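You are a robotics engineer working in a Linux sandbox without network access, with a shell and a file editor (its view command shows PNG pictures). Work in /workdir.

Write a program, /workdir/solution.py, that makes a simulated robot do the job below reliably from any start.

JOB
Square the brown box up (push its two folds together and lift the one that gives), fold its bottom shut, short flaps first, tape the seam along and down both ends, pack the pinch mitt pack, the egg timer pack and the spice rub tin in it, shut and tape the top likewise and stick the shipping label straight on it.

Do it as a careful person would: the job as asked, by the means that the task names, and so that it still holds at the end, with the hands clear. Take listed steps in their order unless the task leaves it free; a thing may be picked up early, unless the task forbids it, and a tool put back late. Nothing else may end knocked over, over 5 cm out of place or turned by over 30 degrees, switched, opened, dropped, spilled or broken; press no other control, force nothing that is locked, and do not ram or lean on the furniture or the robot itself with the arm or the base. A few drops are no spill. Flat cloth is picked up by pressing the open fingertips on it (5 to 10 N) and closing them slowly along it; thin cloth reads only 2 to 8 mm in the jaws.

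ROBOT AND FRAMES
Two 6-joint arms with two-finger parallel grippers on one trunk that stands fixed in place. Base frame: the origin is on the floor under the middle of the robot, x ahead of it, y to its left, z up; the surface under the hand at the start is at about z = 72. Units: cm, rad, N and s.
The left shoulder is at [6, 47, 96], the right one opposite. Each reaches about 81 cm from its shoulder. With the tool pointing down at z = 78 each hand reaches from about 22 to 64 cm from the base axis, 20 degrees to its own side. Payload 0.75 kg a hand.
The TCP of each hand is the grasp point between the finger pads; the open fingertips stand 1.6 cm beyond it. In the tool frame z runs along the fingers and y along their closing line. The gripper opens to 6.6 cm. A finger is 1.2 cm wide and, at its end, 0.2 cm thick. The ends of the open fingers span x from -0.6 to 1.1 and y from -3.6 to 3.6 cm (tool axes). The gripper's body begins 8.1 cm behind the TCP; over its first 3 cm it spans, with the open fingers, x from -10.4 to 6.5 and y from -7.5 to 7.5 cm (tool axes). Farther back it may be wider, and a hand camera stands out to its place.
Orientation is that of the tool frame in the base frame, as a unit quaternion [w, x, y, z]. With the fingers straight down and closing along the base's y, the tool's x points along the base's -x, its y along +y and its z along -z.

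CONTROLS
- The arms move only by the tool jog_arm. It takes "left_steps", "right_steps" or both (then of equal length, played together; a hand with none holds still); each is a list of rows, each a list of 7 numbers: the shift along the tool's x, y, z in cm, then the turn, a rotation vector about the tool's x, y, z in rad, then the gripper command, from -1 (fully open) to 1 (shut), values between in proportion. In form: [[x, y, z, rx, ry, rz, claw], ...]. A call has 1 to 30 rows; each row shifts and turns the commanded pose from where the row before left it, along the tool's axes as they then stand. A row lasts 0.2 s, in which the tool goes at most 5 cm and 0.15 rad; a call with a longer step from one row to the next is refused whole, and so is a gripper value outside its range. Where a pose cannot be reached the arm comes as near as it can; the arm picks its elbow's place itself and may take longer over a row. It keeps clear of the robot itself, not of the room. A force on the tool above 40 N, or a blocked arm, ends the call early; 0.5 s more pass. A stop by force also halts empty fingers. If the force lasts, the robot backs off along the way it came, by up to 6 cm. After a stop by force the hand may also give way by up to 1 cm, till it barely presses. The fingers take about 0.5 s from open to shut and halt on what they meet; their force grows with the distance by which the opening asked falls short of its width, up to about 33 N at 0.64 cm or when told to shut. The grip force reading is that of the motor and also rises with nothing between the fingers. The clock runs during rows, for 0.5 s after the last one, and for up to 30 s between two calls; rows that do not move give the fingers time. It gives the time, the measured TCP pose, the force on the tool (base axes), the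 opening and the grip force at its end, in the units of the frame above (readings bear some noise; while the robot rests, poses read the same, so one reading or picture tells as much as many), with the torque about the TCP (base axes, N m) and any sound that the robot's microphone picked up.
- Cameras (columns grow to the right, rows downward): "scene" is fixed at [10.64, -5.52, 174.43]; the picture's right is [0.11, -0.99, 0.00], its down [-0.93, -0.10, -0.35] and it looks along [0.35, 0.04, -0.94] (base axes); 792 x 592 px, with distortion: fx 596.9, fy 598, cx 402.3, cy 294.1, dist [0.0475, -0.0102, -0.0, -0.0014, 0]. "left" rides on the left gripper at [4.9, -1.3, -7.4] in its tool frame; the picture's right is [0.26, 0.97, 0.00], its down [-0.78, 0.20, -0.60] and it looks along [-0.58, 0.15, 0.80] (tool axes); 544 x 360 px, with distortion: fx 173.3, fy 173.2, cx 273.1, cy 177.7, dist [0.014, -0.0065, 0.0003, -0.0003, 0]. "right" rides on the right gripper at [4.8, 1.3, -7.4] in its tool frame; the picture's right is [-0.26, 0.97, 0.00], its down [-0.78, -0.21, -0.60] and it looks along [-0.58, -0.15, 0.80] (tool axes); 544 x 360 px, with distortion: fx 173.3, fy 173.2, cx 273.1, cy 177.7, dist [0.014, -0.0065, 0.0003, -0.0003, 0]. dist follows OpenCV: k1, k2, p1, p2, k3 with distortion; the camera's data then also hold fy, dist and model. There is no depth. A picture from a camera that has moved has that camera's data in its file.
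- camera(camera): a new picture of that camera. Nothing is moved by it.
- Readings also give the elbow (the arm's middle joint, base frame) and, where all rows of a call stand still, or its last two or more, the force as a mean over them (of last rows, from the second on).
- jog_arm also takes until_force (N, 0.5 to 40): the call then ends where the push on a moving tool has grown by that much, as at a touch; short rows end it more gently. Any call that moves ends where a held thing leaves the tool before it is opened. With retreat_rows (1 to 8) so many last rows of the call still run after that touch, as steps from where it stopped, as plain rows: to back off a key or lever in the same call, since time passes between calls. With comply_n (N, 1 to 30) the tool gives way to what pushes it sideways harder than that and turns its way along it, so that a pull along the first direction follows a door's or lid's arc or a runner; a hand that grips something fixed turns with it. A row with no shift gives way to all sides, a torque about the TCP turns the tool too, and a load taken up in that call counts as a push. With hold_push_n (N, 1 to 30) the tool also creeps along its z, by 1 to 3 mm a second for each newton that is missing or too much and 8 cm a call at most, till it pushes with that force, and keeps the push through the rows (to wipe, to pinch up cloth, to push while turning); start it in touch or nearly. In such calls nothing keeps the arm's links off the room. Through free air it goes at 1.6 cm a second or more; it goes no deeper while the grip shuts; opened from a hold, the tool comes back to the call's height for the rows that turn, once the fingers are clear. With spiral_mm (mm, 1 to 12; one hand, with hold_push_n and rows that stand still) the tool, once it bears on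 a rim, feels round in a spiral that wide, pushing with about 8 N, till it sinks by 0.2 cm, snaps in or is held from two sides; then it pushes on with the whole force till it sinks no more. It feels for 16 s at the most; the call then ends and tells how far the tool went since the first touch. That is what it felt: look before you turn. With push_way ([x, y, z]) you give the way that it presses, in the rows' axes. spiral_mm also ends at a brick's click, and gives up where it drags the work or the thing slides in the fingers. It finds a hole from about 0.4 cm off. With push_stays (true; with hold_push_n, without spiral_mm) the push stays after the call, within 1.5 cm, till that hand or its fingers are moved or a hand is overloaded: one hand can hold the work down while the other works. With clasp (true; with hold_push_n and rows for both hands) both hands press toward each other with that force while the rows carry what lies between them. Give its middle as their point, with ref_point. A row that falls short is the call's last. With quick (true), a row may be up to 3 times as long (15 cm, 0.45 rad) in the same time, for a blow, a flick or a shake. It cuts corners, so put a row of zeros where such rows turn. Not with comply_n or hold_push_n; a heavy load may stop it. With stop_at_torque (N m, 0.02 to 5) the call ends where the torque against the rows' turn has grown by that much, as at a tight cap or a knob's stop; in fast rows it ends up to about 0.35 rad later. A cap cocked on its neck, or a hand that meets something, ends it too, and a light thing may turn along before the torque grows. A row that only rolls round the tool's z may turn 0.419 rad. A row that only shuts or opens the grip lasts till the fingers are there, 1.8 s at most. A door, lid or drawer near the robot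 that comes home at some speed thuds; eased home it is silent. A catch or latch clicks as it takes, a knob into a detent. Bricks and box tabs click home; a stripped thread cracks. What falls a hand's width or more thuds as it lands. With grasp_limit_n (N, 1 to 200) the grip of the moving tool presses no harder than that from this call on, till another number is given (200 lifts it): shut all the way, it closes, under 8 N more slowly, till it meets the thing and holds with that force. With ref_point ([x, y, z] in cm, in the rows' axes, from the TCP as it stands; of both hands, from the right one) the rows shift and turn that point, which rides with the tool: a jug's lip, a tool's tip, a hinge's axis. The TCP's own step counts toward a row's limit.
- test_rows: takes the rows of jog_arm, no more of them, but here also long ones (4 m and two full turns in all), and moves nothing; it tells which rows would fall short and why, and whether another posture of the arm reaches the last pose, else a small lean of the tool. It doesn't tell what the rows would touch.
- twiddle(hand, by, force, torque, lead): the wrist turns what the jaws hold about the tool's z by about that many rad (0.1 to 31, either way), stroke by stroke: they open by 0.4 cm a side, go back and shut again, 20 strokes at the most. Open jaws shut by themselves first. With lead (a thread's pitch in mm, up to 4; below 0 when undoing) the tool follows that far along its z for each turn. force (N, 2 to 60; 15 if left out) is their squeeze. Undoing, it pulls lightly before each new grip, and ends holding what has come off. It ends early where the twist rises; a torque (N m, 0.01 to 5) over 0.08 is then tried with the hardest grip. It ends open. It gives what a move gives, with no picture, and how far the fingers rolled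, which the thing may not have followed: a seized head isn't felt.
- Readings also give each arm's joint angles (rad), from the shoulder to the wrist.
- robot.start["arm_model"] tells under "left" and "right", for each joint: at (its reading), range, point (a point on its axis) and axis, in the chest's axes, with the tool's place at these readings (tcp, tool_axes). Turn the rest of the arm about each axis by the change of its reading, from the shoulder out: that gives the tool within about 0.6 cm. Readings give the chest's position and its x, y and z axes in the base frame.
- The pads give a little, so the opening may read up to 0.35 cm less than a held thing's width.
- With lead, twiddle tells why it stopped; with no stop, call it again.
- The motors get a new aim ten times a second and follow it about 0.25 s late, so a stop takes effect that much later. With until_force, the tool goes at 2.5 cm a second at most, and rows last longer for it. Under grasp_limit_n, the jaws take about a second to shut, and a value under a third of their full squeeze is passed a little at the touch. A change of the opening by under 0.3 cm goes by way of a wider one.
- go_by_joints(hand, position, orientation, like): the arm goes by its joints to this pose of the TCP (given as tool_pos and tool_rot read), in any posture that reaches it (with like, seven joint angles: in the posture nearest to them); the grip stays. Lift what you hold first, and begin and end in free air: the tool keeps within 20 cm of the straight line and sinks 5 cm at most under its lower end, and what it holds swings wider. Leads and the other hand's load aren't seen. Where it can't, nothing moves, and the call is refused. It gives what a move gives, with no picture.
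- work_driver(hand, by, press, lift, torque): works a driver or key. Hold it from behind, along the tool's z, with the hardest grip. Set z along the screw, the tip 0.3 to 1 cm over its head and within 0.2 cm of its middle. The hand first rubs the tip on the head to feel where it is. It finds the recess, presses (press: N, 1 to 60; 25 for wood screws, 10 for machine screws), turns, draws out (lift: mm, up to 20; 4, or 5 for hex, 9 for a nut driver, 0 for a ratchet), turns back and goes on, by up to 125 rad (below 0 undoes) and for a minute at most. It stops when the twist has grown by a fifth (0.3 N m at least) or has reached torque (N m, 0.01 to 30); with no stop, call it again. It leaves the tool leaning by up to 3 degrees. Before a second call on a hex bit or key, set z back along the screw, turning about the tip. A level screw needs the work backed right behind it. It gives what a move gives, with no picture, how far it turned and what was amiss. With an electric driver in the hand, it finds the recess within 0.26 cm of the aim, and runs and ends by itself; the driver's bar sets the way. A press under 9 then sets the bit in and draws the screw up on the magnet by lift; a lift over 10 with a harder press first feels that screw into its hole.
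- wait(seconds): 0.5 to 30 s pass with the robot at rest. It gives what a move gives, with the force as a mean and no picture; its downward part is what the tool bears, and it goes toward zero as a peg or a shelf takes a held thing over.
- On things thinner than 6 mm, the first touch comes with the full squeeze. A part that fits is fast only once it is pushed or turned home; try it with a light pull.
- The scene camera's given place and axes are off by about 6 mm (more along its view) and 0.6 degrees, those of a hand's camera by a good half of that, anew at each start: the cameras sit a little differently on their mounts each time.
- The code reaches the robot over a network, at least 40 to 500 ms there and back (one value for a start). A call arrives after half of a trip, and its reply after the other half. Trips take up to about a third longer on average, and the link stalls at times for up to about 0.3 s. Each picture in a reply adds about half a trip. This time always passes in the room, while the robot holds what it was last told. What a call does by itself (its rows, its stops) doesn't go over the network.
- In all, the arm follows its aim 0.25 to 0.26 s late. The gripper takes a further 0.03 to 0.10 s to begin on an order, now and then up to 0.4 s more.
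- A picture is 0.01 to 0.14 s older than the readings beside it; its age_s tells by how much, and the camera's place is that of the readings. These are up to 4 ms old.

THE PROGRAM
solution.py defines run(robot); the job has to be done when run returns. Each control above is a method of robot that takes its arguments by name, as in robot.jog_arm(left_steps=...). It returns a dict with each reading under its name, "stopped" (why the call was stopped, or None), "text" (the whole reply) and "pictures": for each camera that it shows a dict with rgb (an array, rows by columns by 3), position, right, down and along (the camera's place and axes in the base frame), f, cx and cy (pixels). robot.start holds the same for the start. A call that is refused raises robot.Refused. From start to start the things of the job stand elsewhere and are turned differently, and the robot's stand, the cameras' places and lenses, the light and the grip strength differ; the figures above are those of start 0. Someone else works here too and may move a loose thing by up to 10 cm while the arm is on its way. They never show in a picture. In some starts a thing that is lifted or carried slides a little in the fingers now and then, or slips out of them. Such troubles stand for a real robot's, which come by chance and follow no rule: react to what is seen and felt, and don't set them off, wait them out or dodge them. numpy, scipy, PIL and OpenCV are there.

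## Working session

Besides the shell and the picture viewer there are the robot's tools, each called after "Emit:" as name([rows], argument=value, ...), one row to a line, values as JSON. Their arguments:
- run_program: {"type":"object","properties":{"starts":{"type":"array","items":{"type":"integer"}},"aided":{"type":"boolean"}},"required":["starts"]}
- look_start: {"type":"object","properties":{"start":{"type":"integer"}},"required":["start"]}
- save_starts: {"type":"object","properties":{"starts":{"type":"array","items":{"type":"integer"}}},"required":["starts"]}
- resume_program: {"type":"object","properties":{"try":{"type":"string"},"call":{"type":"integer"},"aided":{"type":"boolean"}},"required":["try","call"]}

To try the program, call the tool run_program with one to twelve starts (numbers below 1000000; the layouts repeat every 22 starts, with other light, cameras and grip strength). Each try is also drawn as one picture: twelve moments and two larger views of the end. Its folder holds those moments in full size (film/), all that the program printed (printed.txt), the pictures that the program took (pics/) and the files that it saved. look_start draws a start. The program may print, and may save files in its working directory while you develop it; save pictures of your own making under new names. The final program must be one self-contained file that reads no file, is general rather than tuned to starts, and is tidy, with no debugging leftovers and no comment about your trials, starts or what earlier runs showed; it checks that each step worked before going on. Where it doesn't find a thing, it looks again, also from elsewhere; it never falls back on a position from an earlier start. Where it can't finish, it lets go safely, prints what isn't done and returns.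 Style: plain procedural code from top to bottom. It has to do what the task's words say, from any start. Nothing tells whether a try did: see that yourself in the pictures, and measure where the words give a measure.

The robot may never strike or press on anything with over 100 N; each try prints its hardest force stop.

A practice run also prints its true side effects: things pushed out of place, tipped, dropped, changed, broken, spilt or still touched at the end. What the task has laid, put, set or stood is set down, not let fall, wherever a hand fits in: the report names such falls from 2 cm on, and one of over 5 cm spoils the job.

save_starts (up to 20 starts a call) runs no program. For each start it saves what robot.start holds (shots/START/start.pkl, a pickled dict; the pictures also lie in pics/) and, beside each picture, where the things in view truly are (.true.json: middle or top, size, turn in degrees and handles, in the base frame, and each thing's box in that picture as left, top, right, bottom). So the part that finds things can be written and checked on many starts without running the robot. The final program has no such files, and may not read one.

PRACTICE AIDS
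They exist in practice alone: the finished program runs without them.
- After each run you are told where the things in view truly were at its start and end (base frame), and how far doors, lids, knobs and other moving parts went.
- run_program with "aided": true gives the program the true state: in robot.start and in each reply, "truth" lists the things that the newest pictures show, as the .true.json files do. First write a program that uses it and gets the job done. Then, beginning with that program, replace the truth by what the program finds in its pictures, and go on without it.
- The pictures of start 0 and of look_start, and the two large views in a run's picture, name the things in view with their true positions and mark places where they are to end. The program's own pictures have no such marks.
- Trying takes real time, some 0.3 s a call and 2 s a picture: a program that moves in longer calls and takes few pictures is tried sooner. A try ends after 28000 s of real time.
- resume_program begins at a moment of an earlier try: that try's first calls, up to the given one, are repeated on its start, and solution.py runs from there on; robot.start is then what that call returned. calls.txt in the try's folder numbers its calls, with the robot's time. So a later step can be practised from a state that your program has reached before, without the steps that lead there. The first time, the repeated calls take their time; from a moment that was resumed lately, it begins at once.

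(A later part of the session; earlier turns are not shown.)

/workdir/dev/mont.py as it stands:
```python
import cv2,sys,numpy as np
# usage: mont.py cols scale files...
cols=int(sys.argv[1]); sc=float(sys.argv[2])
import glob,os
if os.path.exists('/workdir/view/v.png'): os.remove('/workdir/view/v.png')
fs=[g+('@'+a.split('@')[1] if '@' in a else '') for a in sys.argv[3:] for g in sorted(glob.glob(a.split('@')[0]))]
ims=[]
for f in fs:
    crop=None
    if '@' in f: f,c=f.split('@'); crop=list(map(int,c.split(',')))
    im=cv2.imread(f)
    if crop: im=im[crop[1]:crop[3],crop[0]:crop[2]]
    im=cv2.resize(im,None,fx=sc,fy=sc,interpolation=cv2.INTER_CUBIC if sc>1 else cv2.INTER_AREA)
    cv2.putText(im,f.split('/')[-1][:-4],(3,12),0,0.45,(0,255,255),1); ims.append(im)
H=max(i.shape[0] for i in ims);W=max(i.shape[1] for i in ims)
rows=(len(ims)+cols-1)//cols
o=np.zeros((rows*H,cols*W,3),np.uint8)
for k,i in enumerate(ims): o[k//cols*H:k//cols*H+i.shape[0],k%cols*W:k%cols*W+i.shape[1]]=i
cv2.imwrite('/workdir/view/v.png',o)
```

Emit:
run_program(starts=[28,31,36,40,42,29,34,38], aided=true)

```text
start 28: the program ran to its end; ended at 1567 s after 706 calls; force stops 0; side effects: none; picture: runs/083_start28/film.png
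truly, at the start (base frame, cm): brown box middle [41.3, -8.5, 72.2], turned -90.0 degrees; pinch mitt pack middle [52.5, 29.0, 74.4], turned 77.0 degrees; brown box inside top [36.8, -8.5, 80.3], turned -90.0 degrees; egg timer pack middle [43.6, 30.5, 74.2], turned 81.0 degrees; spice rub tin middle [34.5, 32.0, 74.4], turned 81.0 degrees; shipping label middle [64.7, 21.0, 79.5], turned -90.0 degrees; brown box left bottom flap middle [32.6, -4.5, 72.8], turned to 0.0 degrees (shut 90.0, open 0.0); brown box front bottom flap middle [32.2, -8.5, 72.2], turned to 0.0 degrees (shut 90.0, open 0.0); brown box left wall middle [41.3, -4.5, 72.8], turned to 2.0 degrees (shut 90.0, open 0.0); prize tray middle [43.6, 30.5, 72.4], turned 81.0 degrees; brown box back bottom flap middle [32.2, -24.5, 73.1], turned to 0.0 degrees (shut 90.0, open 0.0); brown box left top flap middle [50.0, -4.5, 72.8], turned to 0.0 degrees (shut 90.0, open 0.0); brown box front top flap middle [50.4, -8.5, 72.2], turned to 0.0 degrees (shut 90.0, open 0.0); brown box back wall middle [41.3, -24.5, 73.1], turned to 178.0 degrees (shut 90.0, open 0.0); label feeder middle [67.3, 21.0, 75.7], turned -90.0 degrees; brown box back top flap middle [50.4, -24.5, 73.1], turned to 0.0 degrees (shut 90.0, open 0.0)
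truly, at the end (base frame, cm): brown box middle [41.8, -22.3, 77.2], turned -178.0 degrees; shipping label middle [41.1, -17.5, 82.5], turned -87.0 degrees; brown box front top flap middle [41.6, -18.2, 82.3], turned to 90.3 degrees (shut 90.0, open 0.0); brown box right top flap middle [33.0, -14.2, 81.7], turned to 93.0 degrees (shut 90.0, open 0.0); brown box right wall middle [29.0, -14.5, 77.2], turned to 87.6 degrees (shut 90.0, open 0.0); brown box back top flap middle [40.7, -10.0, 82.3], turned to 90.2 degrees (shut 90.0, open 0.0); prize tray middle [43.6, 30.5, 72.4], turned 81.0 degrees; red tape gun middle [43.4, -45.2, 74.9], turned -2.0 degrees; brown box left top flap middle [49.3, -14.0, 81.9], turned to 90.0 degrees (shut 90.0, open 0.0); brown box back wall middle [40.5, -5.9, 77.2], turned to 92.4 degrees (shut 90.0, open 0.0); brown box left wall middle [53.3, -13.6, 77.2], turned to 87.6 degrees (shut 90.0, open 0.0)
truly, parts that move: brown box left bottom flap turns from 90 (shut) to 0 (open) degrees: 0 at the start, 0 to 154.1 on the way, 90.2 at the end; brown box front bottom flap turns from 90 (shut) to 0 (open) degrees: 0 at the start, -2.2 to 90.4 on the way, 90 at the end; brown box left wall turns from 90 (shut) to 0 (open) degrees: 2 at the start, 2 to 135 on the way, 87.6 at the end; brown box back bottom flap turns from 90 (shut) to 0 (open) degrees: 0 at the start, -7.4 to 90.3 on the way, 90 at the end; brown box left top flap turns from 90 (shut) to 0 (open) degrees: 0 at the start, 0 to 146.2 on the way, 90 at the end; brown box front top flap turns from 90 (shut) to 0 (open) degrees: 0 at the start, -3.6 to 90.3 on the way, 90.3 at the end; brown box back wall turns from 90 (shut) to 0 (open) degrees: 178 at the start, 45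 to 178 on the way, 92.4 at the end; brown box back top flap turns from 90 (shut) to 0 (open) degrees: 0 at the start, -1.4 to 90.4 on the way, 90.2 at the end
Trouble: the box does not stay square
Trouble: a short flap still stands
Trouble: a short flap still stands
The box is packed, taped and labelled.

start 31: the program ran to its end; ended at 946 s after 400 calls; force stops 0; side effects: none; picture: runs/083_start31/film.png
truly, at the start (base frame, cm): brown box middle [39.0, -17.0, 72.2], turned -82.0 degrees; pinch mitt pack middle [43.5, 6.0, 74.4], turned -8.0 degrees; brown box inside top [34.6, -17.6, 80.3], turned -82.0 degrees; egg timer pack middle [44.1, 15.0, 74.2], turned -4.0 degrees; spice rub tin middle [44.8, 24.2, 74.4], turned -4.0 degrees; shipping label middle [63.0, 12.7, 79.5], turned -72.0 degrees; prize tray middle [44.1, 15.0, 72.4], turned -4.0 degrees; brown box left bottom flap middle [29.8, -14.3, 72.8], turned to 0.0 degrees (shut 90.0, open 0.0); brown box front bottom flap middle [30.0, -18.3, 72.2], turned to 0.0 degrees (shut 90.0, open 0.0); brown box left wall middle [38.5, -13.0, 72.8], turned to 2.0 degrees (shut 90.0, open 0.0); brown box left top flap middle [47.1, -11.7, 72.8], turned to 0.0 degrees (shut 90.0, open 0.0); brown box back bottom flap middle [32.3, -34.1, 73.1], turned to 0.0 degrees (shut 90.0, open 0.0); label feeder middle [65.5, 13.5, 75.7], turned -72.0 degrees; brown box front top flap middle [48.1, -15.7, 72.2], turned to 0.0 degrees (shut 90.0, open 0.0); brown box back wall middle [41.3, -32.8, 73.1], turned to 178.0 degrees (shut 90.0, open 0.0); brown box right bottom flap middle [33.3, -38.0, 72.5], turned to -0.0 degrees (shut 90.0, open 0.0)
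truly, at the end (base frame, cm): brown box middle [38.0, -35.4, 77.2], turned -180.0 degrees; pinch mitt pack middle [43.5, 6.0, 74.4], turned -8.0 degrees; brown box inside top [37.9, -27.2, 72.8], turned -180.0 degrees; egg timer pack middle [30.9, -14.1, 73.8], turned 91.0 degrees; spice rub tin middle [37.9, -31.4, 74.4], turned -123.0 degrees; shipping label middle [63.0, 12.7, 79.5], turned -72.0 degrees; brown box back top flap middle [37.4, -18.9, 86.4], turned to -1.4 degrees (shut 90.0, open 0.0); brown box front top flap middle [38.0, -35.3, 86.4], turned to 0.2 degrees (shut 90.0, open 0.0); brown box right top flap middle [25.6, -27.3, 86.0], turned to 1.1 degrees (shut 90.0, open 0.0); brown box back wall middle [37.4, -19.0, 77.2], turned to 91.5 degrees (shut 90.0, open 0.0); brown box left top flap middle [49.9, -27.1, 86.0], turned to 0.0 degrees (shut 90.0, open 0.0); brown box right wall middle [25.5, -27.3, 77.2], turned to 88.5 degrees (shut 90.0, open 0.0); brown box back bottom flap middle [37.5, -23.1, 72.2], turned to 90.0 degrees (shut 90.0, open 0.0); brown box left wall middle [49.9, -27.1, 77.2], turned to 88.5 degrees (shut 90.0, open 0.0); brown box right bottom flap middle [29.6, -27.1, 72.6], turned to 89.8 degrees (shut 90.0, open 0.0); brown box front bottom flap middle [37.9, -31.3, 72.2], turned to 90.1 degrees (shut 90.0, open 0.0)
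truly, parts that move: brown box left bottom flap turns from 90 (shut) to 0 (open) degrees: 0 at the start, 0 to 139.8 on the way, 89.8 at the end; brown box front bottom flap turns from 90 (shut) to 0 (open) degrees: 0 at the start, -2 to 90.3 on the way, 90.1 at the end; brown box left wall turns from 90 (shut) to 0 (open) degrees: 2 at the start, 2 to 135 on the way, 88.5 at the end; brown box left top flap turns from 90 (shut) to 0 (open) degrees: 0 at the start, 0 to 0 on the way, 0 at the end; brown box back bottom flap turns from 90 (shut) to 0 (open) degrees: 0 at the start, -6.7 to 90.3 on the way, 90 at the end; brown box front top flap turns from 90 (shut) to 0 (open) degrees: 0 at the start, 0 to 4.2 on the way, 0.2 at the end; brown box back wall turns from 90 (shut) to 0 (open) degrees: 178 at the start, 45 to 178 on the way, 91.5 at the end; brown box right bottom flap turns from 90 (shut) to 0 (open) degrees: -0 at the start, -0 to 147.5 on the way, 89.8 at the end
Trouble: the egg timer pack is not properly in the right hand

start 36: the program ran to its end; ended at 916 s after 427 calls; force stops 0; side effects: none; picture: runs/083_start36/film.png
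truly, at the start (base frame, cm): brown box middle [36.0, -18.6, 72.2], turned -66.0 degrees; pinch mitt pack middle [44.8, 18.9, 74.4], turned 129.0 degrees; brown box inside top [31.9, -20.4, 80.3], turned -66.0 degrees; egg timer pack middle [38.2, 12.7, 74.2], turned 133.0 degrees; spice rub tin middle [31.5, 6.5, 74.4], turned 133.0 degrees; shipping label middle [64.8, 7.6, 79.5], turned -111.0 degrees; prize tray middle [38.2, 12.7, 72.4], turned 133.0 degrees; brown box left wall middle [34.3, -14.9, 72.8], turned to 2.0 degrees (shut 90.0, open 0.0); brown box left bottom flap middle [26.4, -18.5, 72.8], turned to 0.0 degrees (shut 90.0, open 0.0); brown box front bottom flap middle [27.6, -22.3, 72.2], turned to 0.0 degrees (shut 90.0, open 0.0); brown box back wall middle [42.5, -33.2, 73.1], turned to 178.0 degrees (shut 90.0, open 0.0); brown box back bottom flap middle [34.2, -36.9, 73.1], turned to 0.0 degrees (shut 90.0, open 0.0); brown box left top flap middle [42.3, -11.4, 72.8], turned to 0.0 degrees (shut 90.0, open 0.0); brown box front top flap middle [44.3, -14.9, 72.2], turned to 0.0 degrees (shut 90.0, open 0.0); brown box back top flap middle [50.8, -29.5, 73.1], turned to 0.0 degrees (shut 90.0, open 0.0); brown box right wall middle [44.1, -36.9, 72.5], turned to 2.0 degrees (shut 90.0, open 0.0)
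truly, at the end (base frame, cm): brown box middle [37.8, -37.5, 77.2], turned 179.0 degrees; pinch mitt pack middle [25.5, -13.7, 74.0], turned 150.0 degrees; brown box inside top [37.9, -29.4, 72.8], turned 179.0 degrees; egg timer pack middle [38.2, -25.8, 74.2], turned 89.0 degrees; spice rub tin middle [38.0, -33.2, 74.4], turned -18.0 degrees; shipping label middle [64.8, 7.6, 79.5], turned -111.0 degrees; brown box back top flap middle [37.9, -21.1, 86.4], turned to -1.4 degrees (shut 90.0, open 0.0); brown box front top flap middle [37.8, -37.6, 86.4], turned to -1.4 degrees (shut 90.0, open 0.0); brown box right top flap middle [25.7, -29.1, 86.0], turned to 0.1 degrees (shut 90.0, open 0.0); brown box back wall middle [37.9, -21.2, 77.2], turned to 90.9 degrees (shut 90.0, open 0.0); brown box left top flap middle [50.0, -29.6, 86.0], turned to 0.0 degrees (shut 90.0, open 0.0); brown box right wall middle [25.6, -29.1, 77.2], turned to 89.1 degrees (shut 90.0, open 0.0); brown box back bottom flap middle [37.8, -25.2, 72.2], turned to 90.1 degrees (shut 90.0, open 0.0); brown box left wall middle [50.0, -29.6, 77.2], turned to 89.1 degrees (shut 90.0, open 0.0); brown box front bottom flap middle [37.8, -33.5, 72.2], turned to 90.2 degrees (shut 90.0, open 0.0); brown box right bottom flap middle [29.7, -29.1, 72.6], turned to 90.4 degrees (shut 90.0, open 0.0)
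truly, parts that move: brown box left wall turns from 90 (shut) to 0 (open) degrees: 2 at the start, 2 to 135 on the way, 89.1 at the end; brown box left bottom flap turns from 90 (shut) to 0 (open) degrees: 0 at the start, 0 to 139.9 on the way, 89.9 at the end; brown box front bottom flap turns from 90 (shut) to 0 (open) degrees: 0 at the start, -1.8 to 90.5 on the way, 90.2 at the end; brown box back wall turns from 90 (shut) to 0 (open) degrees: 178 at the start, 45 to 178 on the way, 90.9 at the end; brown box back bottom flap turns from 90 (shut) to 0 (open) degrees: 0 at the start, -8.7 to 90.5 on the way, 90.1 at the end; brown box left top flap turns from 90 (shut) to 0 (open) degrees: 0 at the start, 0 to 0 on the way, 0 at the end; brown box front top flap turns from 90 (shut) to 0 (open) degrees: 0 at the start, -2 to 5.3 on the way, -1.4 at the end; brown box back top flap turns from 90 (shut) to 0 (open) degrees: 0 at the start, -1.7 to 3 on the way, -1.4 at the end
Trouble: the pinch mitt pack is not properly in the right hand

start 40: the program ran to its end; ended at 180 s after 109 calls; force stops 0; side effects: none; picture: runs/083_start40/film.png
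truly, at the start (base frame, cm): pinch mitt pack middle [47.0, 29.0, 74.4], turned 170.0 degrees; brown box inside top [39.6, -8.5, 80.3], turned -90.0 degrees; egg timer pack middle [46.0, 20.1, 74.2], turned 174.0 degrees; spice rub tin middle [45.0, 10.9, 74.4], turned 174.0 degrees; shipping label middle [62.2, 25.9, 79.5], turned -85.0 degrees; brown box left bottom flap middle [35.3, -4.5, 72.8], turned to 0.0 degrees (shut 90.0, open 0.0); brown box front bottom flap middle [34.9, -8.5, 72.2], turned to 0.0 degrees (shut 90.0, open 0.0); brown box left wall middle [44.1, -4.6, 72.8], turned to 2.0 degrees (shut 90.0, open 0.0); brown box back bottom flap middle [34.8, -24.5, 73.1], turned to 0.0 degrees (shut 90.0, open 0.0); brown box back wall middle [43.9, -24.6, 73.1], turned to 178.0 degrees (shut 90.0, open 0.0); brown box left top flap middle [52.8, -4.6, 72.8], turned to 0.0 degrees (shut 90.0, open 0.0); brown box front top flap middle [53.2, -8.6, 72.2], turned to 0.0 degrees (shut 90.0, open 0.0); brown box right bottom flap middle [35.1, -28.5, 72.5], turned to -0.0 degrees (shut 90.0, open 0.0); prize tray middle [46.0, 20.1, 72.4], turned 174.0 degrees; brown box right wall middle [43.9, -28.6, 72.5], turned to 2.0 degrees (shut 90.0, open 0.0); brown box back top flap middle [53.0, -24.6, 73.1], turned to 0.0 degrees (shut 90.0, open 0.0)
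truly, at the end (base frame, cm): brown box middle [44.0, -8.6, 72.2], turned -90.0 degrees; pinch mitt pack middle [47.0, 29.0, 74.4], turned 170.0 degrees; brown box inside top [39.6, -8.5, 80.3], turned -90.0 degrees; egg timer pack middle [46.0, 20.1, 74.2], turned 174.0 degrees; spice rub tin middle [45.0, 10.9, 74.4], turned 174.0 degrees; shipping label middle [62.2, 25.9, 79.5], turned -85.0 degrees; brown box right bottom flap middle [35.1, -28.5, 72.5], turned to -0.0 degrees (shut 90.0, open 0.0); brown box back bottom flap middle [34.8, -24.5, 73.1], turned to 0.0 degrees (shut 90.0, open 0.0); red tape gun middle [42.7, -44.6, 74.9], turned 2.0 degrees; brown box right wall middle [43.9, -28.6, 72.5], turned to 2.0 degrees (shut 90.0, open 0.0); brown box back wall middle [43.9, -24.6, 73.1], turned to 178.0 degrees (shut 90.0, open 0.0); prize tray middle [46.0, 20.1, 72.4], turned 174.0 degrees; brown box right top flap middle [52.6, -28.6, 72.5], turned to -0.0 degrees (shut 90.0, open 0.0); brown box back top flap middle [53.0, -24.6, 73.1], turned to 0.0 degrees (shut 90.0, open 0.0); brown box front bottom flap middle [34.9, -8.5, 72.2], turned to 0.0 degrees (shut 90.0, open 0.0); brown box left bottom flap middle [35.3, -4.5, 72.8], turned to 0.0 degrees (shut 90.0, open 0.0)
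truly, parts that move: brown box left bottom flap turns from 90 (shut) to 0 (open) degrees: 0 at the start, 0 to 0 on the way, 0 at the end; brown box front bottom flap turns from 90 (shut) to 0 (open) degrees: 0 at the start, 0 to 0 on the way, 0 at the end; brown box left wall turns from 90 (shut) to 0 (open) degrees: 2 at the start, 2 to 2 on the way, 2 at the end; brown box back bottom flap turns from 90 (shut) to 0 (open) degrees: 0 at the start, 0 to 0 on the way, 0 at the end; brown box back wall turns from 90 (shut) to 0 (open) degrees: 178 at the start, 178 to 178 on the way, 178 at the end; brown box left top flap turns from 90 (shut) to 0 (open) degrees: 0 at the start, 0 to 0 on the way, 0 at the end; brown box front top flap turns from 90 (shut) to 0 (open) degrees: 0 at the start, 0 to 0 on the way, 0 at the end; brown box right bottom flap turns from 90 (shut) to 0 (open) degrees: -0 at the start, -0 to -0 on the way, -0 at the end
Trouble: the spice rub tin is not to be seen
Trouble: the spice rub tin is not to be seen
Trouble: the spice rub tin is not to be seen
Not done: find the other things; square the box up; stand the box upside down; fold the short bottom flaps; fold the long bottom flaps; tape the bottom; turn the box on its end; stand the box upright; make room for packing; pack the spice rub tin; pack the egg timer pack; pack the pinch mitt pack; fold the short top flaps; fold the long top flaps; tape the top; peel the label off; stick the label on

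start 42: the program ran to its end; ended at 1035 s after 418 calls; force stops 6, the hardest at 47 N; side effects: none; picture: runs/083_start42/film.png
truly, at the start (base frame, cm): brown box middle [28.3, -30.8, 72.2], turned -68.0 degrees; pinch mitt pack middle [36.7, 0.6, 74.4], turned 11.0 degrees; brown box inside top [24.1, -32.5, 80.3], turned -68.0 degrees; egg timer pack middle [34.5, 9.3, 74.2], turned 14.0 degrees; spice rub tin middle [32.2, 18.2, 74.4], turned 14.0 degrees; shipping label middle [53.8, 2.1, 79.5], turned -79.0 degrees; brown box left top flap middle [34.9, -23.9, 72.8], turned to 0.0 degrees (shut 90.0, open 0.0); brown box front top flap middle [36.8, -27.5, 72.2], turned to 0.0 degrees (shut 90.0, open 0.0); brown box left wall middle [26.8, -27.1, 72.8], turned to 2.0 degrees (shut 90.0, open 0.0); prize tray middle [34.5, 9.3, 72.4], turned 14.0 degrees; brown box back top flap middle [42.7, -42.3, 73.1], turned to 0.0 degrees (shut 90.0, open 0.0); brown box left bottom flap middle [18.7, -30.3, 72.8], turned to 0.0 degrees (shut 90.0, open 0.0); brown box back wall middle [34.2, -45.7, 73.1], turned to 178.0 degrees (shut 90.0, open 0.0); brown box front bottom flap middle [19.8, -34.2, 72.2], turned to 0.0 degrees (shut 90.0, open 0.0); brown box back bottom flap middle [25.7, -49.1, 73.1], turned to 0.0 degrees (shut 90.0, open 0.0); label feeder middle [56.3, 2.6, 75.7], turned -79.0 degrees
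truly, at the end (base frame, cm): brown box middle [41.3, -19.6, 84.3], turned 85.0 degrees; pinch mitt pack middle [36.9, 1.7, 74.4], turned 2.0 degrees; egg timer pack middle [34.5, 9.3, 74.2], turned 14.0 degrees; spice rub tin middle [32.2, 18.3, 74.4], turned 14.0 degrees; shipping label middle [53.8, 2.1, 79.5], turned -79.0 degrees; brown box left top flap middle [33.1, -11.9, 96.9], turned to 0.0 degrees (shut 90.0, open 0.0); brown box front top flap middle [32.2, -18.7, 84.3], turned to 1.1 degrees (shut 90.0, open 0.0); brown box left wall middle [41.8, -12.7, 96.9], turned to 87.7 degrees (shut 90.0, open 0.0); brown box front bottom flap middle [46.6, -15.9, 84.7], turned to 90.2 degrees (shut 90.0, open 0.0); brown box back bottom flap middle [47.3, -7.7, 84.9], turned to 90.1 degrees (shut 90.0, open 0.0); brown box back top flap middle [33.5, -2.5, 85.3], turned to 0.1 degrees (shut 90.0, open 0.0); brown box back wall middle [42.6, -3.3, 85.3], turned to 92.3 degrees (shut 90.0, open 0.0); brown box right top flap middle [33.3, -9.5, 72.8], turned to 1.3 degrees (shut 90.0, open 0.0); prize tray middle [34.5, 9.3, 72.4], turned 14.0 degrees; brown box right wall middle [42.0, -10.2, 72.7], turned to 87.7 degrees (shut 90.0, open 0.0); red tape gun middle [34.3, -64.2, 74.9], turned 9.0 degrees
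truly, parts that move: brown box left top flap turns from 90 (shut) to 0 (open) degrees: 0 at the start, 0 to 0.3 on the way, 0 at the end; brown box front top flap turns from 90 (shut) to 0 (open) degrees: 0 at the start, -0.7 to 4.9 on the way, 1.1 at the end; brown box left wall turns from 90 (shut) to 0 (open) degrees: 2 at the start, 2 to 133.3 on the way, 87.7 at the end; brown box back top flap turns from 90 (shut) to 0 (open) degrees: 0 at the start, 0 to 1.7 on the way, 0.1 at the end; brown box left bottom flap turns from 90 (shut) to 0 (open) degrees: 0 at the start, 0 to 148.4 on the way, 90.2 at the end; brown box back wall turns from 90 (shut) to 0 (open) degrees: 178 at the start, 46.7 to 178 on the way, 92.3 at the end; brown box front bottom flap turns from 90 (shut) to 0 (open) degrees: 0 at the start, -0.9 to 90.3 on the way, 90.2 at the end; brown box back bottom flap turns from 90 (shut) to 0 (open) degrees: 0 at the start, -8 to 90.3 on the way, 90.1 at the end
Trouble: the right hand was stopped on its way
Trouble: the right hand was stopped on its way
Trouble: the right hand was stopped on its way
Not done: stand the box upright; make room for packing; pack the spice rub tin; pack the egg timer pack; pack the pinch mitt pack; fold the short top flaps; fold the long top flaps; tape the top; peel the label off; stick the label on

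start 29: the program ran to its end; ended at 1559 s after 625 calls; force stops 0; side effects: none; picture: runs/083_start29/film.png
truly, at the start (base frame, cm): brown box middle [42.1, -8.7, 72.2], turned -81.0 degrees; pinch mitt pack middle [48.2, 16.0, 74.4], turned 35.0 degrees; brown box inside top [37.7, -9.4, 80.3], turned -81.0 degrees; egg timer pack middle [42.6, 23.0, 74.2], turned 38.0 degrees; spice rub tin middle [36.9, 30.2, 74.4], turned 38.0 degrees; shipping label middle [66.0, 17.4, 79.5], turned -78.0 degrees; brown box left bottom flap middle [32.8, -6.1, 72.8], turned to 0.0 degrees (shut 90.0, open 0.0); brown box front bottom flap middle [33.1, -10.2, 72.2], turned to 0.0 degrees (shut 90.0, open 0.0); brown box left wall middle [41.4, -4.7, 72.8], turned to 2.0 degrees (shut 90.0, open 0.0); prize tray middle [42.6, 23.0, 72.4], turned 38.0 degrees; brown box back bottom flap middle [35.6, -25.9, 73.1], turned to 0.0 degrees (shut 90.0, open 0.0); brown box left top flap middle [50.1, -3.3, 72.8], turned to 0.0 degrees (shut 90.0, open 0.0); brown box front top flap middle [51.1, -7.2, 72.2], turned to 0.0 degrees (shut 90.0, open 0.0); brown box back wall middle [44.7, -24.5, 73.1], turned to 178.0 degrees (shut 90.0, open 0.0); brown box right bottom flap middle [36.7, -29.8, 72.5], turned to -0.0 degrees (shut 90.0, open 0.0); brown box right wall middle [45.3, -28.4, 72.5], turned to 2.0 degrees (shut 90.0, open 0.0)
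truly, at the end (base frame, cm): brown box middle [41.3, -22.9, 77.2], turned -178.0 degrees; shipping label middle [40.6, -10.6, 82.5], turned -87.0 degrees; brown box front top flap middle [41.2, -18.9, 82.3], turned to 90.1 degrees (shut 90.0, open 0.0); brown box right top flap middle [32.6, -14.8, 81.7], turned to 93.5 degrees (shut 90.0, open 0.0); brown box right wall middle [28.6, -15.1, 77.2], turned to 87.6 degrees (shut 90.0, open 0.0); brown box back top flap middle [40.3, -10.7, 82.3], turned to 90.4 degrees (shut 90.0, open 0.0); red tape gun middle [42.9, -44.2, 74.9], turned 10.0 degrees; prize tray middle [42.6, 23.0, 72.4], turned 38.0 degrees; brown box front bottom flap middle [41.2, -18.9, 72.2], turned to 90.0 degrees (shut 90.0, open 0.0); brown box back wall middle [40.2, -6.6, 77.2], turned to 92.4 degrees (shut 90.0, open 0.0); brown box left wall middle [52.9, -14.4, 77.2], turned to 87.6 degrees (shut 90.0, open 0.0)
truly, parts that move: brown box left bottom flap turns from 90 (shut) to 0 (open) degrees: 0 at the start, 0 to 154.6 on the way, 90.4 at the end; brown box front bottom flap turns from 90 (shut) to 0 (open) degrees: 0 at the start, -2 to 90.4 on the way, 90 at the end; brown box left wall turns from 90 (shut) to 0 (open) degrees: 2 at the start, 2 to 135 on the way, 87.6 at the end; brown box back bottom flap turns from 90 (shut) to 0 (open) degrees: 0 at the start, -8.3 to 90.3 on the way, 90 at the end; brown box left top flap turns from 90 (shut) to 0 (open) degrees: 0 at the start, 0 to 145.5 on the way, 90.5 at the end; brown box front top flap turns from 90 (shut) to 0 (open) degrees: 0 at the start, -4.1 to 90.3 on the way, 90.1 at the end; brown box back wall turns from 90 (shut) to 0 (open) degrees: 178 at the start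, 45 to 178 on the way, 92.4 at the end; brown box right bottom flap turns from 90 (shut) to 0 (open) degrees: -0 at the start, -0 to 147.4 on the way, 89.7 at the end
The box is packed, taped and labelled.

start 34: the program ran to its end; ended at 1570 s after 712 calls; force stops 1, the hardest at 44 N; side effects: none; picture: runs/083_start34/film.png
truly, at the start (base frame, cm): brown box middle [47.3, -7.3, 72.2], turned -91.0 degrees; pinch mitt pack middle [34.5, 31.2, 74.4], turned -147.0 degrees; brown box inside top [42.9, -7.2, 80.3], turned -91.0 degrees; egg timer pack middle [39.9, 24.0, 74.2], turned -144.0 degrees; spice rub tin middle [45.3, 16.5, 74.4], turned -144.0 degrees; shipping label middle [63.6, 13.2, 79.5], turned -77.0 degrees; brown box left bottom flap middle [38.6, -3.1, 72.8], turned to 0.0 degrees (shut 90.0, open 0.0); brown box front bottom flap middle [38.2, -7.1, 72.2], turned to 0.0 degrees (shut 90.0, open 0.0); brown box left wall middle [47.4, -3.2, 72.8], turned to 2.0 degrees (shut 90.0, open 0.0); brown box back bottom flap middle [38.0, -23.1, 73.1], turned to 0.0 degrees (shut 90.0, open 0.0); brown box back wall middle [47.1, -23.2, 73.1], turned to 178.0 degrees (shut 90.0, open 0.0); brown box left top flap middle [56.1, -3.4, 72.8], turned to 0.0 degrees (shut 90.0, open 0.0); brown box front top flap middle [56.5, -7.4, 72.2], turned to 0.0 degrees (shut 90.0, open 0.0); prize tray middle [39.9, 24.0, 72.4], turned -144.0 degrees; brown box back top flap middle [56.2, -23.4, 73.1], turned to 0.0 degrees (shut 90.0, open 0.0); label feeder middle [66.1, 13.8, 75.7], turned -77.0 degrees
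truly, at the end (base frame, cm): brown box middle [41.2, -22.0, 77.2], turned -179.0 degrees; shipping label middle [40.4, -9.8, 82.5], turned -89.0 degrees; brown box front top flap middle [41.2, -17.9, 82.3], turned to 90.2 degrees (shut 90.0, open 0.0); brown box right top flap middle [32.6, -13.8, 81.9], turned to 90.2 degrees (shut 90.0, open 0.0); brown box right wall middle [28.6, -14.0, 77.2], turned to 87.6 degrees (shut 90.0, open 0.0); brown box back top flap middle [40.3, -9.7, 82.3], turned to 90.3 degrees (shut 90.0, open 0.0); prize tray middle [39.9, 23.9, 72.4], turned -144.0 degrees; red tape gun middle [41.4, -46.1, 74.9], turned -23.0 degrees; brown box left top flap middle [48.9, -13.8, 81.7], turned to 92.7 degrees (shut 90.0, open 0.0); brown box back wall middle [40.3, -5.7, 77.2], turned to 92.4 degrees (shut 90.0, open 0.0); brown box left wall middle [52.9, -13.6, 77.2], turned to 87.6 degrees (shut 90.0, open 0.0); brown box back bottom flap middle [40.3, -9.7, 72.2], turned to 90.0 degrees (shut 90.0, open 0.0)
truly, parts that move: brown box left bottom flap turns from 90 (shut) to 0 (open) degrees: 0 at the start, 0 to 149.2 on the way, 89.7 at the end; brown box front bottom flap turns from 90 (shut) to 0 (open) degrees: 0 at the start, -1.5 to 90.3 on the way, 90 at the end; brown box left wall turns from 90 (shut) to 0 (open) degrees: 2 at the start, 2 to 135 on the way, 87.6 at the end; brown box back bottom flap turns from 90 (shut) to 0 (open) degrees: 0 at the start, -4.2 to 90.4 on the way, 90 at the end; brown box back wall turns from 90 (shut) to 0 (open) degrees: 178 at the start, 45 to 178 on the way, 92.4 at the end; brown box left top flap turns from 90 (shut) to 0 (open) degrees: 0 at the start, 0 to 152.5 on the way, 92.7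 at the end; brown box front top flap turns from 90 (shut) to 0 (open) degrees: 0 at the start, -2.7 to 90.4 on the way, 90.2 at the end; brown box back top flap turns from 90 (shut) to 0 (open) degrees: 0 at the start, -0.8 to 90.3 on the way, 90.3 at the end
Trouble: a move was stopped: stopped in row 5 (right hand): the arm was blocked; the commanded pose is now the measured one
Trouble: a move was stopped: stopped in row 25 (right hand): the force on the tool passed its limit at 44 N (the readings are from after the stop); the commanded pose is now the measured one
The box is packed, taped and labelled.

start 38: the program ran to its end; ended at 1424 s after 645 calls; force stops 1, the hardest at 40 N; side effects: none; picture: runs/083_start38/film.png
truly, at the start (base frame, cm): brown box middle [37.9, -18.1, 72.2], turned -86.0 degrees; pinch mitt pack middle [37.5, 11.3, 74.4], turned -33.0 degrees; brown box inside top [33.4, -18.4, 80.3], turned -86.0 degrees; egg timer pack middle [41.9, 19.2, 74.2], turned -29.0 degrees; spice rub tin middle [46.4, 27.2, 74.4], turned -29.0 degrees; shipping label middle [68.0, 13.5, 79.5], turned -78.0 degrees; prize tray middle [41.9, 19.2, 72.4], turned -29.0 degrees; brown box left wall middle [37.6, -14.1, 72.8], turned to 2.0 degrees (shut 90.0, open 0.0); brown box left bottom flap middle [28.9, -14.7, 72.8], turned to 0.0 degrees (shut 90.0, open 0.0); brown box left top flap middle [46.3, -13.5, 72.8], turned to 0.0 degrees (shut 90.0, open 0.0); brown box front bottom flap middle [28.8, -18.7, 72.2], turned to 0.0 degrees (shut 90.0, open 0.0); brown box front top flap middle [47.0, -17.5, 72.2], turned to 0.0 degrees (shut 90.0, open 0.0); brown box back wall middle [39.0, -34.1, 73.1], turned to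 178.0 degrees (shut 90.0, open 0.0); brown box back bottom flap middle [29.9, -34.7, 73.1], turned to 0.0 degrees (shut 90.0, open 0.0); brown box back top flap middle [48.1, -33.5, 73.1], turned to 0.0 degrees (shut 90.0, open 0.0); brown box right wall middle [39.2, -38.1, 72.5], turned to 2.0 degrees (shut 90.0, open 0.0)
truly, at the end (base frame, cm): brown box middle [41.6, -22.0, 77.2], turned -178.0 degrees; shipping label middle [41.0, -9.5, 82.5], turned -86.0 degrees; brown box front top flap middle [41.4, -17.9, 82.3], turned to 90.3 degrees (shut 90.0, open 0.0); brown box right top flap middle [32.9, -14.0, 81.8], turned to 92.0 degrees (shut 90.0, open 0.0); brown box right wall middle [28.9, -14.2, 77.2], turned to 88.3 degrees (shut 90.0, open 0.0); brown box back top flap middle [40.7, -9.7, 82.3], turned to 90.4 degrees (shut 90.0, open 0.0); brown box left top flap middle [49.2, -13.6, 81.7], turned to 92.6 degrees (shut 90.0, open 0.0); prize tray middle [41.9, 19.2, 72.4], turned -29.0 degrees; brown box front bottom flap middle [41.4, -17.9, 72.2], turned to 90.0 degrees (shut 90.0, open 0.0); red tape gun middle [42.5, -56.7, 74.9], turned -10.0 degrees; brown box back wall middle [40.5, -5.6, 77.2], turned to 91.7 degrees (shut 90.0, open 0.0); brown box left wall middle [53.2, -13.4, 77.2], turned to 88.3 degrees (shut 90.0, open 0.0)
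truly, parts that move: brown box left wall turns from 90 (shut) to 0 (open) degrees: 2 at the start, 2 to 135 on the way, 88.3 at the end; brown box left bottom flap turns from 90 (shut) to 0 (open) degrees: 0 at the start, 0 to 143.4 on the way, 89.7 at the end; brown box left top flap turns from 90 (shut) to 0 (open) degrees: 0 at the start, 0 to 152.1 on the way, 92.6 at the end; brown box front bottom flap turns from 90 (shut) to 0 (open) degrees: 0 at the start, -2 to 90.4 on the way, 90 at the end; brown box front top flap turns from 90 (shut) to 0 (open) degrees: 0 at the start, -3.8 to 90.5 on the way, 90.3 at the end; brown box back wall turns from 90 (shut) to 0 (open) degrees: 178 at the start, 45 to 178 on the way, 91.7 at the end; brown box back bottom flap turns from 90 (shut) to 0 (open) degrees: 0 at the start, -8.9 to 90.4 on the way, 90 at the end; brown box back top flap turns from 90 (shut) to 0 (open) degrees: 0 at the start, -1.6 to 90.4 on the way, 90.4 at the end
Trouble: a move was stopped: stopped in row 2 (right hand): the force on the tool passed its limit at 40 N (the readings are from after the stop); the commanded pose is now the measured one
The box is packed, taped and labelled.
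```

```bash
cd /workdir; for s in 31 36; do echo "--- $s"; dev/L 083 $s 10 12 220 | grep -vE "choose|relay" | tail -22; done; echo --- 40; dev/L 083 40 1 1 160 | head -14; echo --- 42;  dev/L 083 42 7 8 200 | grep -v "^clasp" | head -32
```

```text
--- 31
Traceback (most recent call last):
 File "solution.py", line 2429, in run
 _run(robot); checkpoint(str(LAST + 1))
 ~~~~^^^^^^^
 File "solution.py", line 2345, in run
 if succeeds(step):
 ~~~~~~~~^^^^^^
 File "solution.py", line 2300, in succeeds
 action()
 ~~~~~~^^
 File "solution.py", line 2417, in f
 step()
 ~~~~^^
 File "solution.py", line 2288, in <lambda>
 ('pack the egg timer pack', lambda: pack('egg timer pack')),
 ~~~~^^^^^^^^^^^^^^^^^^
 File "solution.py", line 2164, in pack
 note_thing(name, look_for(name, HANDS[S[name][1] < 0], find_thing, S[name], 14, name))
 ~~~~~^^^^^^^^^^^^^^^^
TypeError: tuple indices must be integers or slices, not numpy.bool

END call 400 t945 cpu 34
--- 36
Traceback (most recent call last):
 File "solution.py", line 2429, in run
 _run(robot); checkpoint(str(LAST + 1))
 ~~~~^^^^^^^
 File "solution.py", line 2345, in run
 if succeeds(step):
 ~~~~~~~~^^^^^^
 File "solution.py", line 2300, in succeeds
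 action()
 ~~~~~~^^
 File "solution.py", line 2417, in f
 step()
 ~~~~^^
 File "solution.py", line 2289, in <lambda>
 ('pack the pinch mitt pack', lambda: pack('pinch mitt pack')),
 ~~~~^^^^^^^^^^^^^^^^^^^
 File "solution.py", line 2164, in pack
 note_thing(name, look_for(name, HANDS[S[name][1] < 0], find_thing, S[name], 14, name))
 ~~~~~^^^^^^^^^^^^^^^^
TypeError: tuple indices must be integers or slices, not numpy.bool

END call 427 t916 cpu 38
--- 40
=== 1 find the other things go 0 call 31 t65 cpu 6
 saw [34] leaflet [66.2 -19.5 -75 ] ERR [-9.4 -3.1 0 ] [0 0.23] 
 saw [36] gun [42.82 -45.02 1.68] ERR [0.12 -0.42 -0.32] [0.97 1 ] 
 saw [39] spice rub tin [42.93 12.6 -0.28] ERR [-2.07 1.7 5.72] [0.28 0.33] 
 saw [41] spice rub tin [42.92 12.62 -0.38] ERR [-2.08 1.72 5.62] [0.29 0.33] 
 saw [42] spice rub tin [41 20 0] ERR [-4 9.1 6 ] [0 0] 
 saw [44] spice rub tin [42.95 12.51 -0.38] ERR [-2.05 1.61 5.62] [0.28 0.32] 
 saw [45] spice rub tin [41 20 0] ERR [-4 9.1 6 ] [0 0] 
 saw [47] spice rub tin [40.27 20.26 0.09] ERR [-4.73 9.36 6.09] [0.03 0 ] 
 saw [48] spice rub tin [41 20 0] ERR [-4 9.1 6 ] [0 0] 
 saw [50] spice rub tin [45.04 10.64 -0.46] ERR [0.04 -0.26 5.54] [0.93 0.2 ] 
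 saw [51] spice rub tin [41 20 0] ERR [-4 9.1 6 ] [0 0] 
TROUBLE 51 the spice rub tin is not to be seen [('find_everything', 1241), ('look_for', 992)]
=== 1 find the other things go 1 call 57 t103 cpu 9
--- 42
=== 7 turn the box on its end go 0 call 345 t822 cpu 35
 choose left (np.float64(0.98), (24, 0, -1))
 choose right (np.float64(0.97), (40, 0, 1))
 unmoved 0.85 0.85 [0 0 0]
# clasp 1 [355] t843 lw:88 | ([42.5, -22.7, 85.1], 5.0, 90)
# clasp 4 [357] t847 lw:88 | ([43.0, -22.8, 90.9], -2.0, 91)
# clasp 7 [359] t850 lw:88 | ([42.2, -22.6, 90.8], 1.0, 88)
# clasp 9 [361] t853 lw:88 | ([40.1, -21.5, 88.6], 119.0, 85)
# clasp 10 [363] t857 lw:88 | ([40.5, -21.8, 84.6], 129.0, 86)
# clasp 11 [365] t860 lw:88 | ([40.5, -21.6, 84.3], 93.0, 85)
 saw [372] box [41.12 -13.3 -4.05] [-8 -4 -1 9 1] ERR [0.07 0.15 -0.19] [0.51 0.29] lw:88
=== 8 stand the box upright go 0 call 372 t874 cpu 36
 choose left (np.float64(0.37), (32, -12, 1))
 choose right (np.float64(0.97), (40, 0, 1))
 call 375 ['stopped in row 20 (right hand): the force on the tool passed its limit at 47 N (the readings are from after the stop); the commanded pose is now the measured one']
 call 376 ['stopped in row 3 (right hand): the force on the tool passed its limit at 46 N (the readings are from after the stop); the commanded pose is now the measured one']
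TROUBLE 376 the right hand was stopped on its way [('stand_upright', 1629), ('turn_box', 1615), ('<lambda>', 1629), ('quarter_turn', 1562), ('clasp_along', 1536), ('travel', 555)]
=== 8 stand the box upright go 1 call 382 t912 cpu 37
 saw [387] box [40.96 -13.41 -4.61] [-9 -5 -1 6 0] ERR [0.01 0.14 -0.75] [0.55 0.32] lw:88
 choose left (np.float64(0.37), (32, -12, 1))
 choose right (np.float64(0.97), (40, 0, 1))
 call 390 ['stopped in row 20 (right hand): the force on the tool passed its limit at 47 N (the readings are from after the stop); the commanded pose is now the measured one']
 call 391 ['stopped in row 3 (right hand): the force on the tool passed its limit at 46 N (the readings are from after the stop); the commanded pose is now the measured one']
TROUBLE 391 the right hand was stopped on its way [('stand_upright', 1629), ('turn_box', 1615), ('<lambda>', 1629), ('quarter_turn', 1562), ('clasp_along', 1536), ('travel', 555)]
=== 8 stand the box upright go 2 call 397 t962 cpu 38
 saw [402] box [41.37 -13.39 -3.8 ] [-3 -6 0 0 2] ERR [-0.38 -0.44 0.07] [0.43 0.34] lw:88
 saw [408] box [41.64 -13.02 -3.91] [-7 -4 0 5 3] ERR [-0.11 -0.07 -0.05] [0.57 0.46] lw:88
 choose left (np.float64(0.38), (32, -12, 1))
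 choose right (np.float64(0.97), (40, 0, 1))
 call 411 ['stopped in row 27 (right hand): the force on the tool passed its limit at 46 N (the readings are from after the stop); the commanded pose is now the measured one']
 call 412 ['stopped in row 3 (right hand): the force on the tool passed its limit at 45 N (the readings are from after the stop); the commanded pose is now the measured one']
TROUBLE 412 the right hand was stopped on its way [('stand_upright', 1629), ('turn_box', 1615), ('<lambda>', 1629), ('quarter_turn', 1562), ('clasp_along', 1536), ('travel', 555)]
```

```bash
cd /workdir && for s in 31 36; do echo "--- $s"; dev/L 083 $s 11 12 220 | grep -vE "choose|relay" | grep -B7 -A3 TROUBLE | head -14; done; python3 dev/mont.py 3 0.65 runs/083_start42/film/{08,09,10}*.png runs/083_start40/0039_left.png runs/083_start40/0050_left.png runs/083_start40/0042_scene.png
```

```text
--- 31
=== 11 pack the egg timer pack go 0 call 369 t871 cpu 33
 saw [372] egg timer pack [44.56 14.29 -4.64] ERR [0.46 -0.71 -0.64] [0.95 1 ] 
at thing [375] l tip [44.54 14.32 73.85] lag [-0.03 0.03 -0 ] [-0 -0 0] F [2 -2 6] gap 4.84
set [380] l tip [30.13 -5.72 73.54] lag [0.12 0.26 -0.11] [0 -0 0] F [-5 9 4] gap 4.84
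 saw [385] egg timer pack [30.28 -6 270.27] ERR [0.38 -0.6 -0.73] [0.98 0.98] 
at thing [389] r tip [30.35 -5.76 73.32] lag [0.07 0.23 -0.14] [0 -0 -0] F [-4 -9 4] gap 0.0
TROUBLE 389 the egg timer pack is not properly in the right hand [('<lambda>', 2288), ('pack', 2171), ('take_thing', 2094), ('check_grip', 400)]
=== 11 pack the egg timer pack go 1 call 395 t934 cpu 34
 saw [400] box [37.81 -27.82 -0.14] [-1 3 -0 -1 -1] ERR [0.11 -0.62 -0.61] [0.79] lw:88
Traceback (most recent call last):
--- 36
 saw [387] egg timer pack [38.02 -25.11 -90.22] ERR [-0.18 0.69 0.78] [] 
=== 12 pack the pinch mitt pack go 0 call 387 t845 cpu 37
 saw [391] pinch mitt pack [43.55 19.43 -50.81] ERR [-1.25 0.53 0.19] [0.96 0.77] 
at thing [396] l tip [43.57 19.29 74.37] lag [0.01 -0.14 0.15] [0 -0 0] F [0 -0 5] gap 5.02
set [402] l tip [29.69 -5.89 74.11] lag [-0.3 0.1 0.07] [0 0 -0] F [-5 11 5] gap 5.02
 saw [409] pinch mitt pack [29.52 -5.67 150.15] ERR [-0.48 0.63 0.15] [0.92 0.92] 
at thing [414] r tip [29.51 -5.56 73.83] lag [-0.01 0.11 -0.03] [0 -0 -0] F [-1 -3 3] gap 0.02
TROUBLE 414 the pinch mitt pack is not properly in the right hand [('<lambda>', 2289), ('pack', 2171), ('take_thing', 2094), ('check_grip', 400)]
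=== 12 pack the pinch mitt pack go 1 call 420 t903 cpu 37
 saw [427] box [37.64 -28.33 -1.11] [-0 3 1 -0 -1] ERR [-0.16 1.02 0.07] [0.7] lw:89
Traceback (most recent call last):
```

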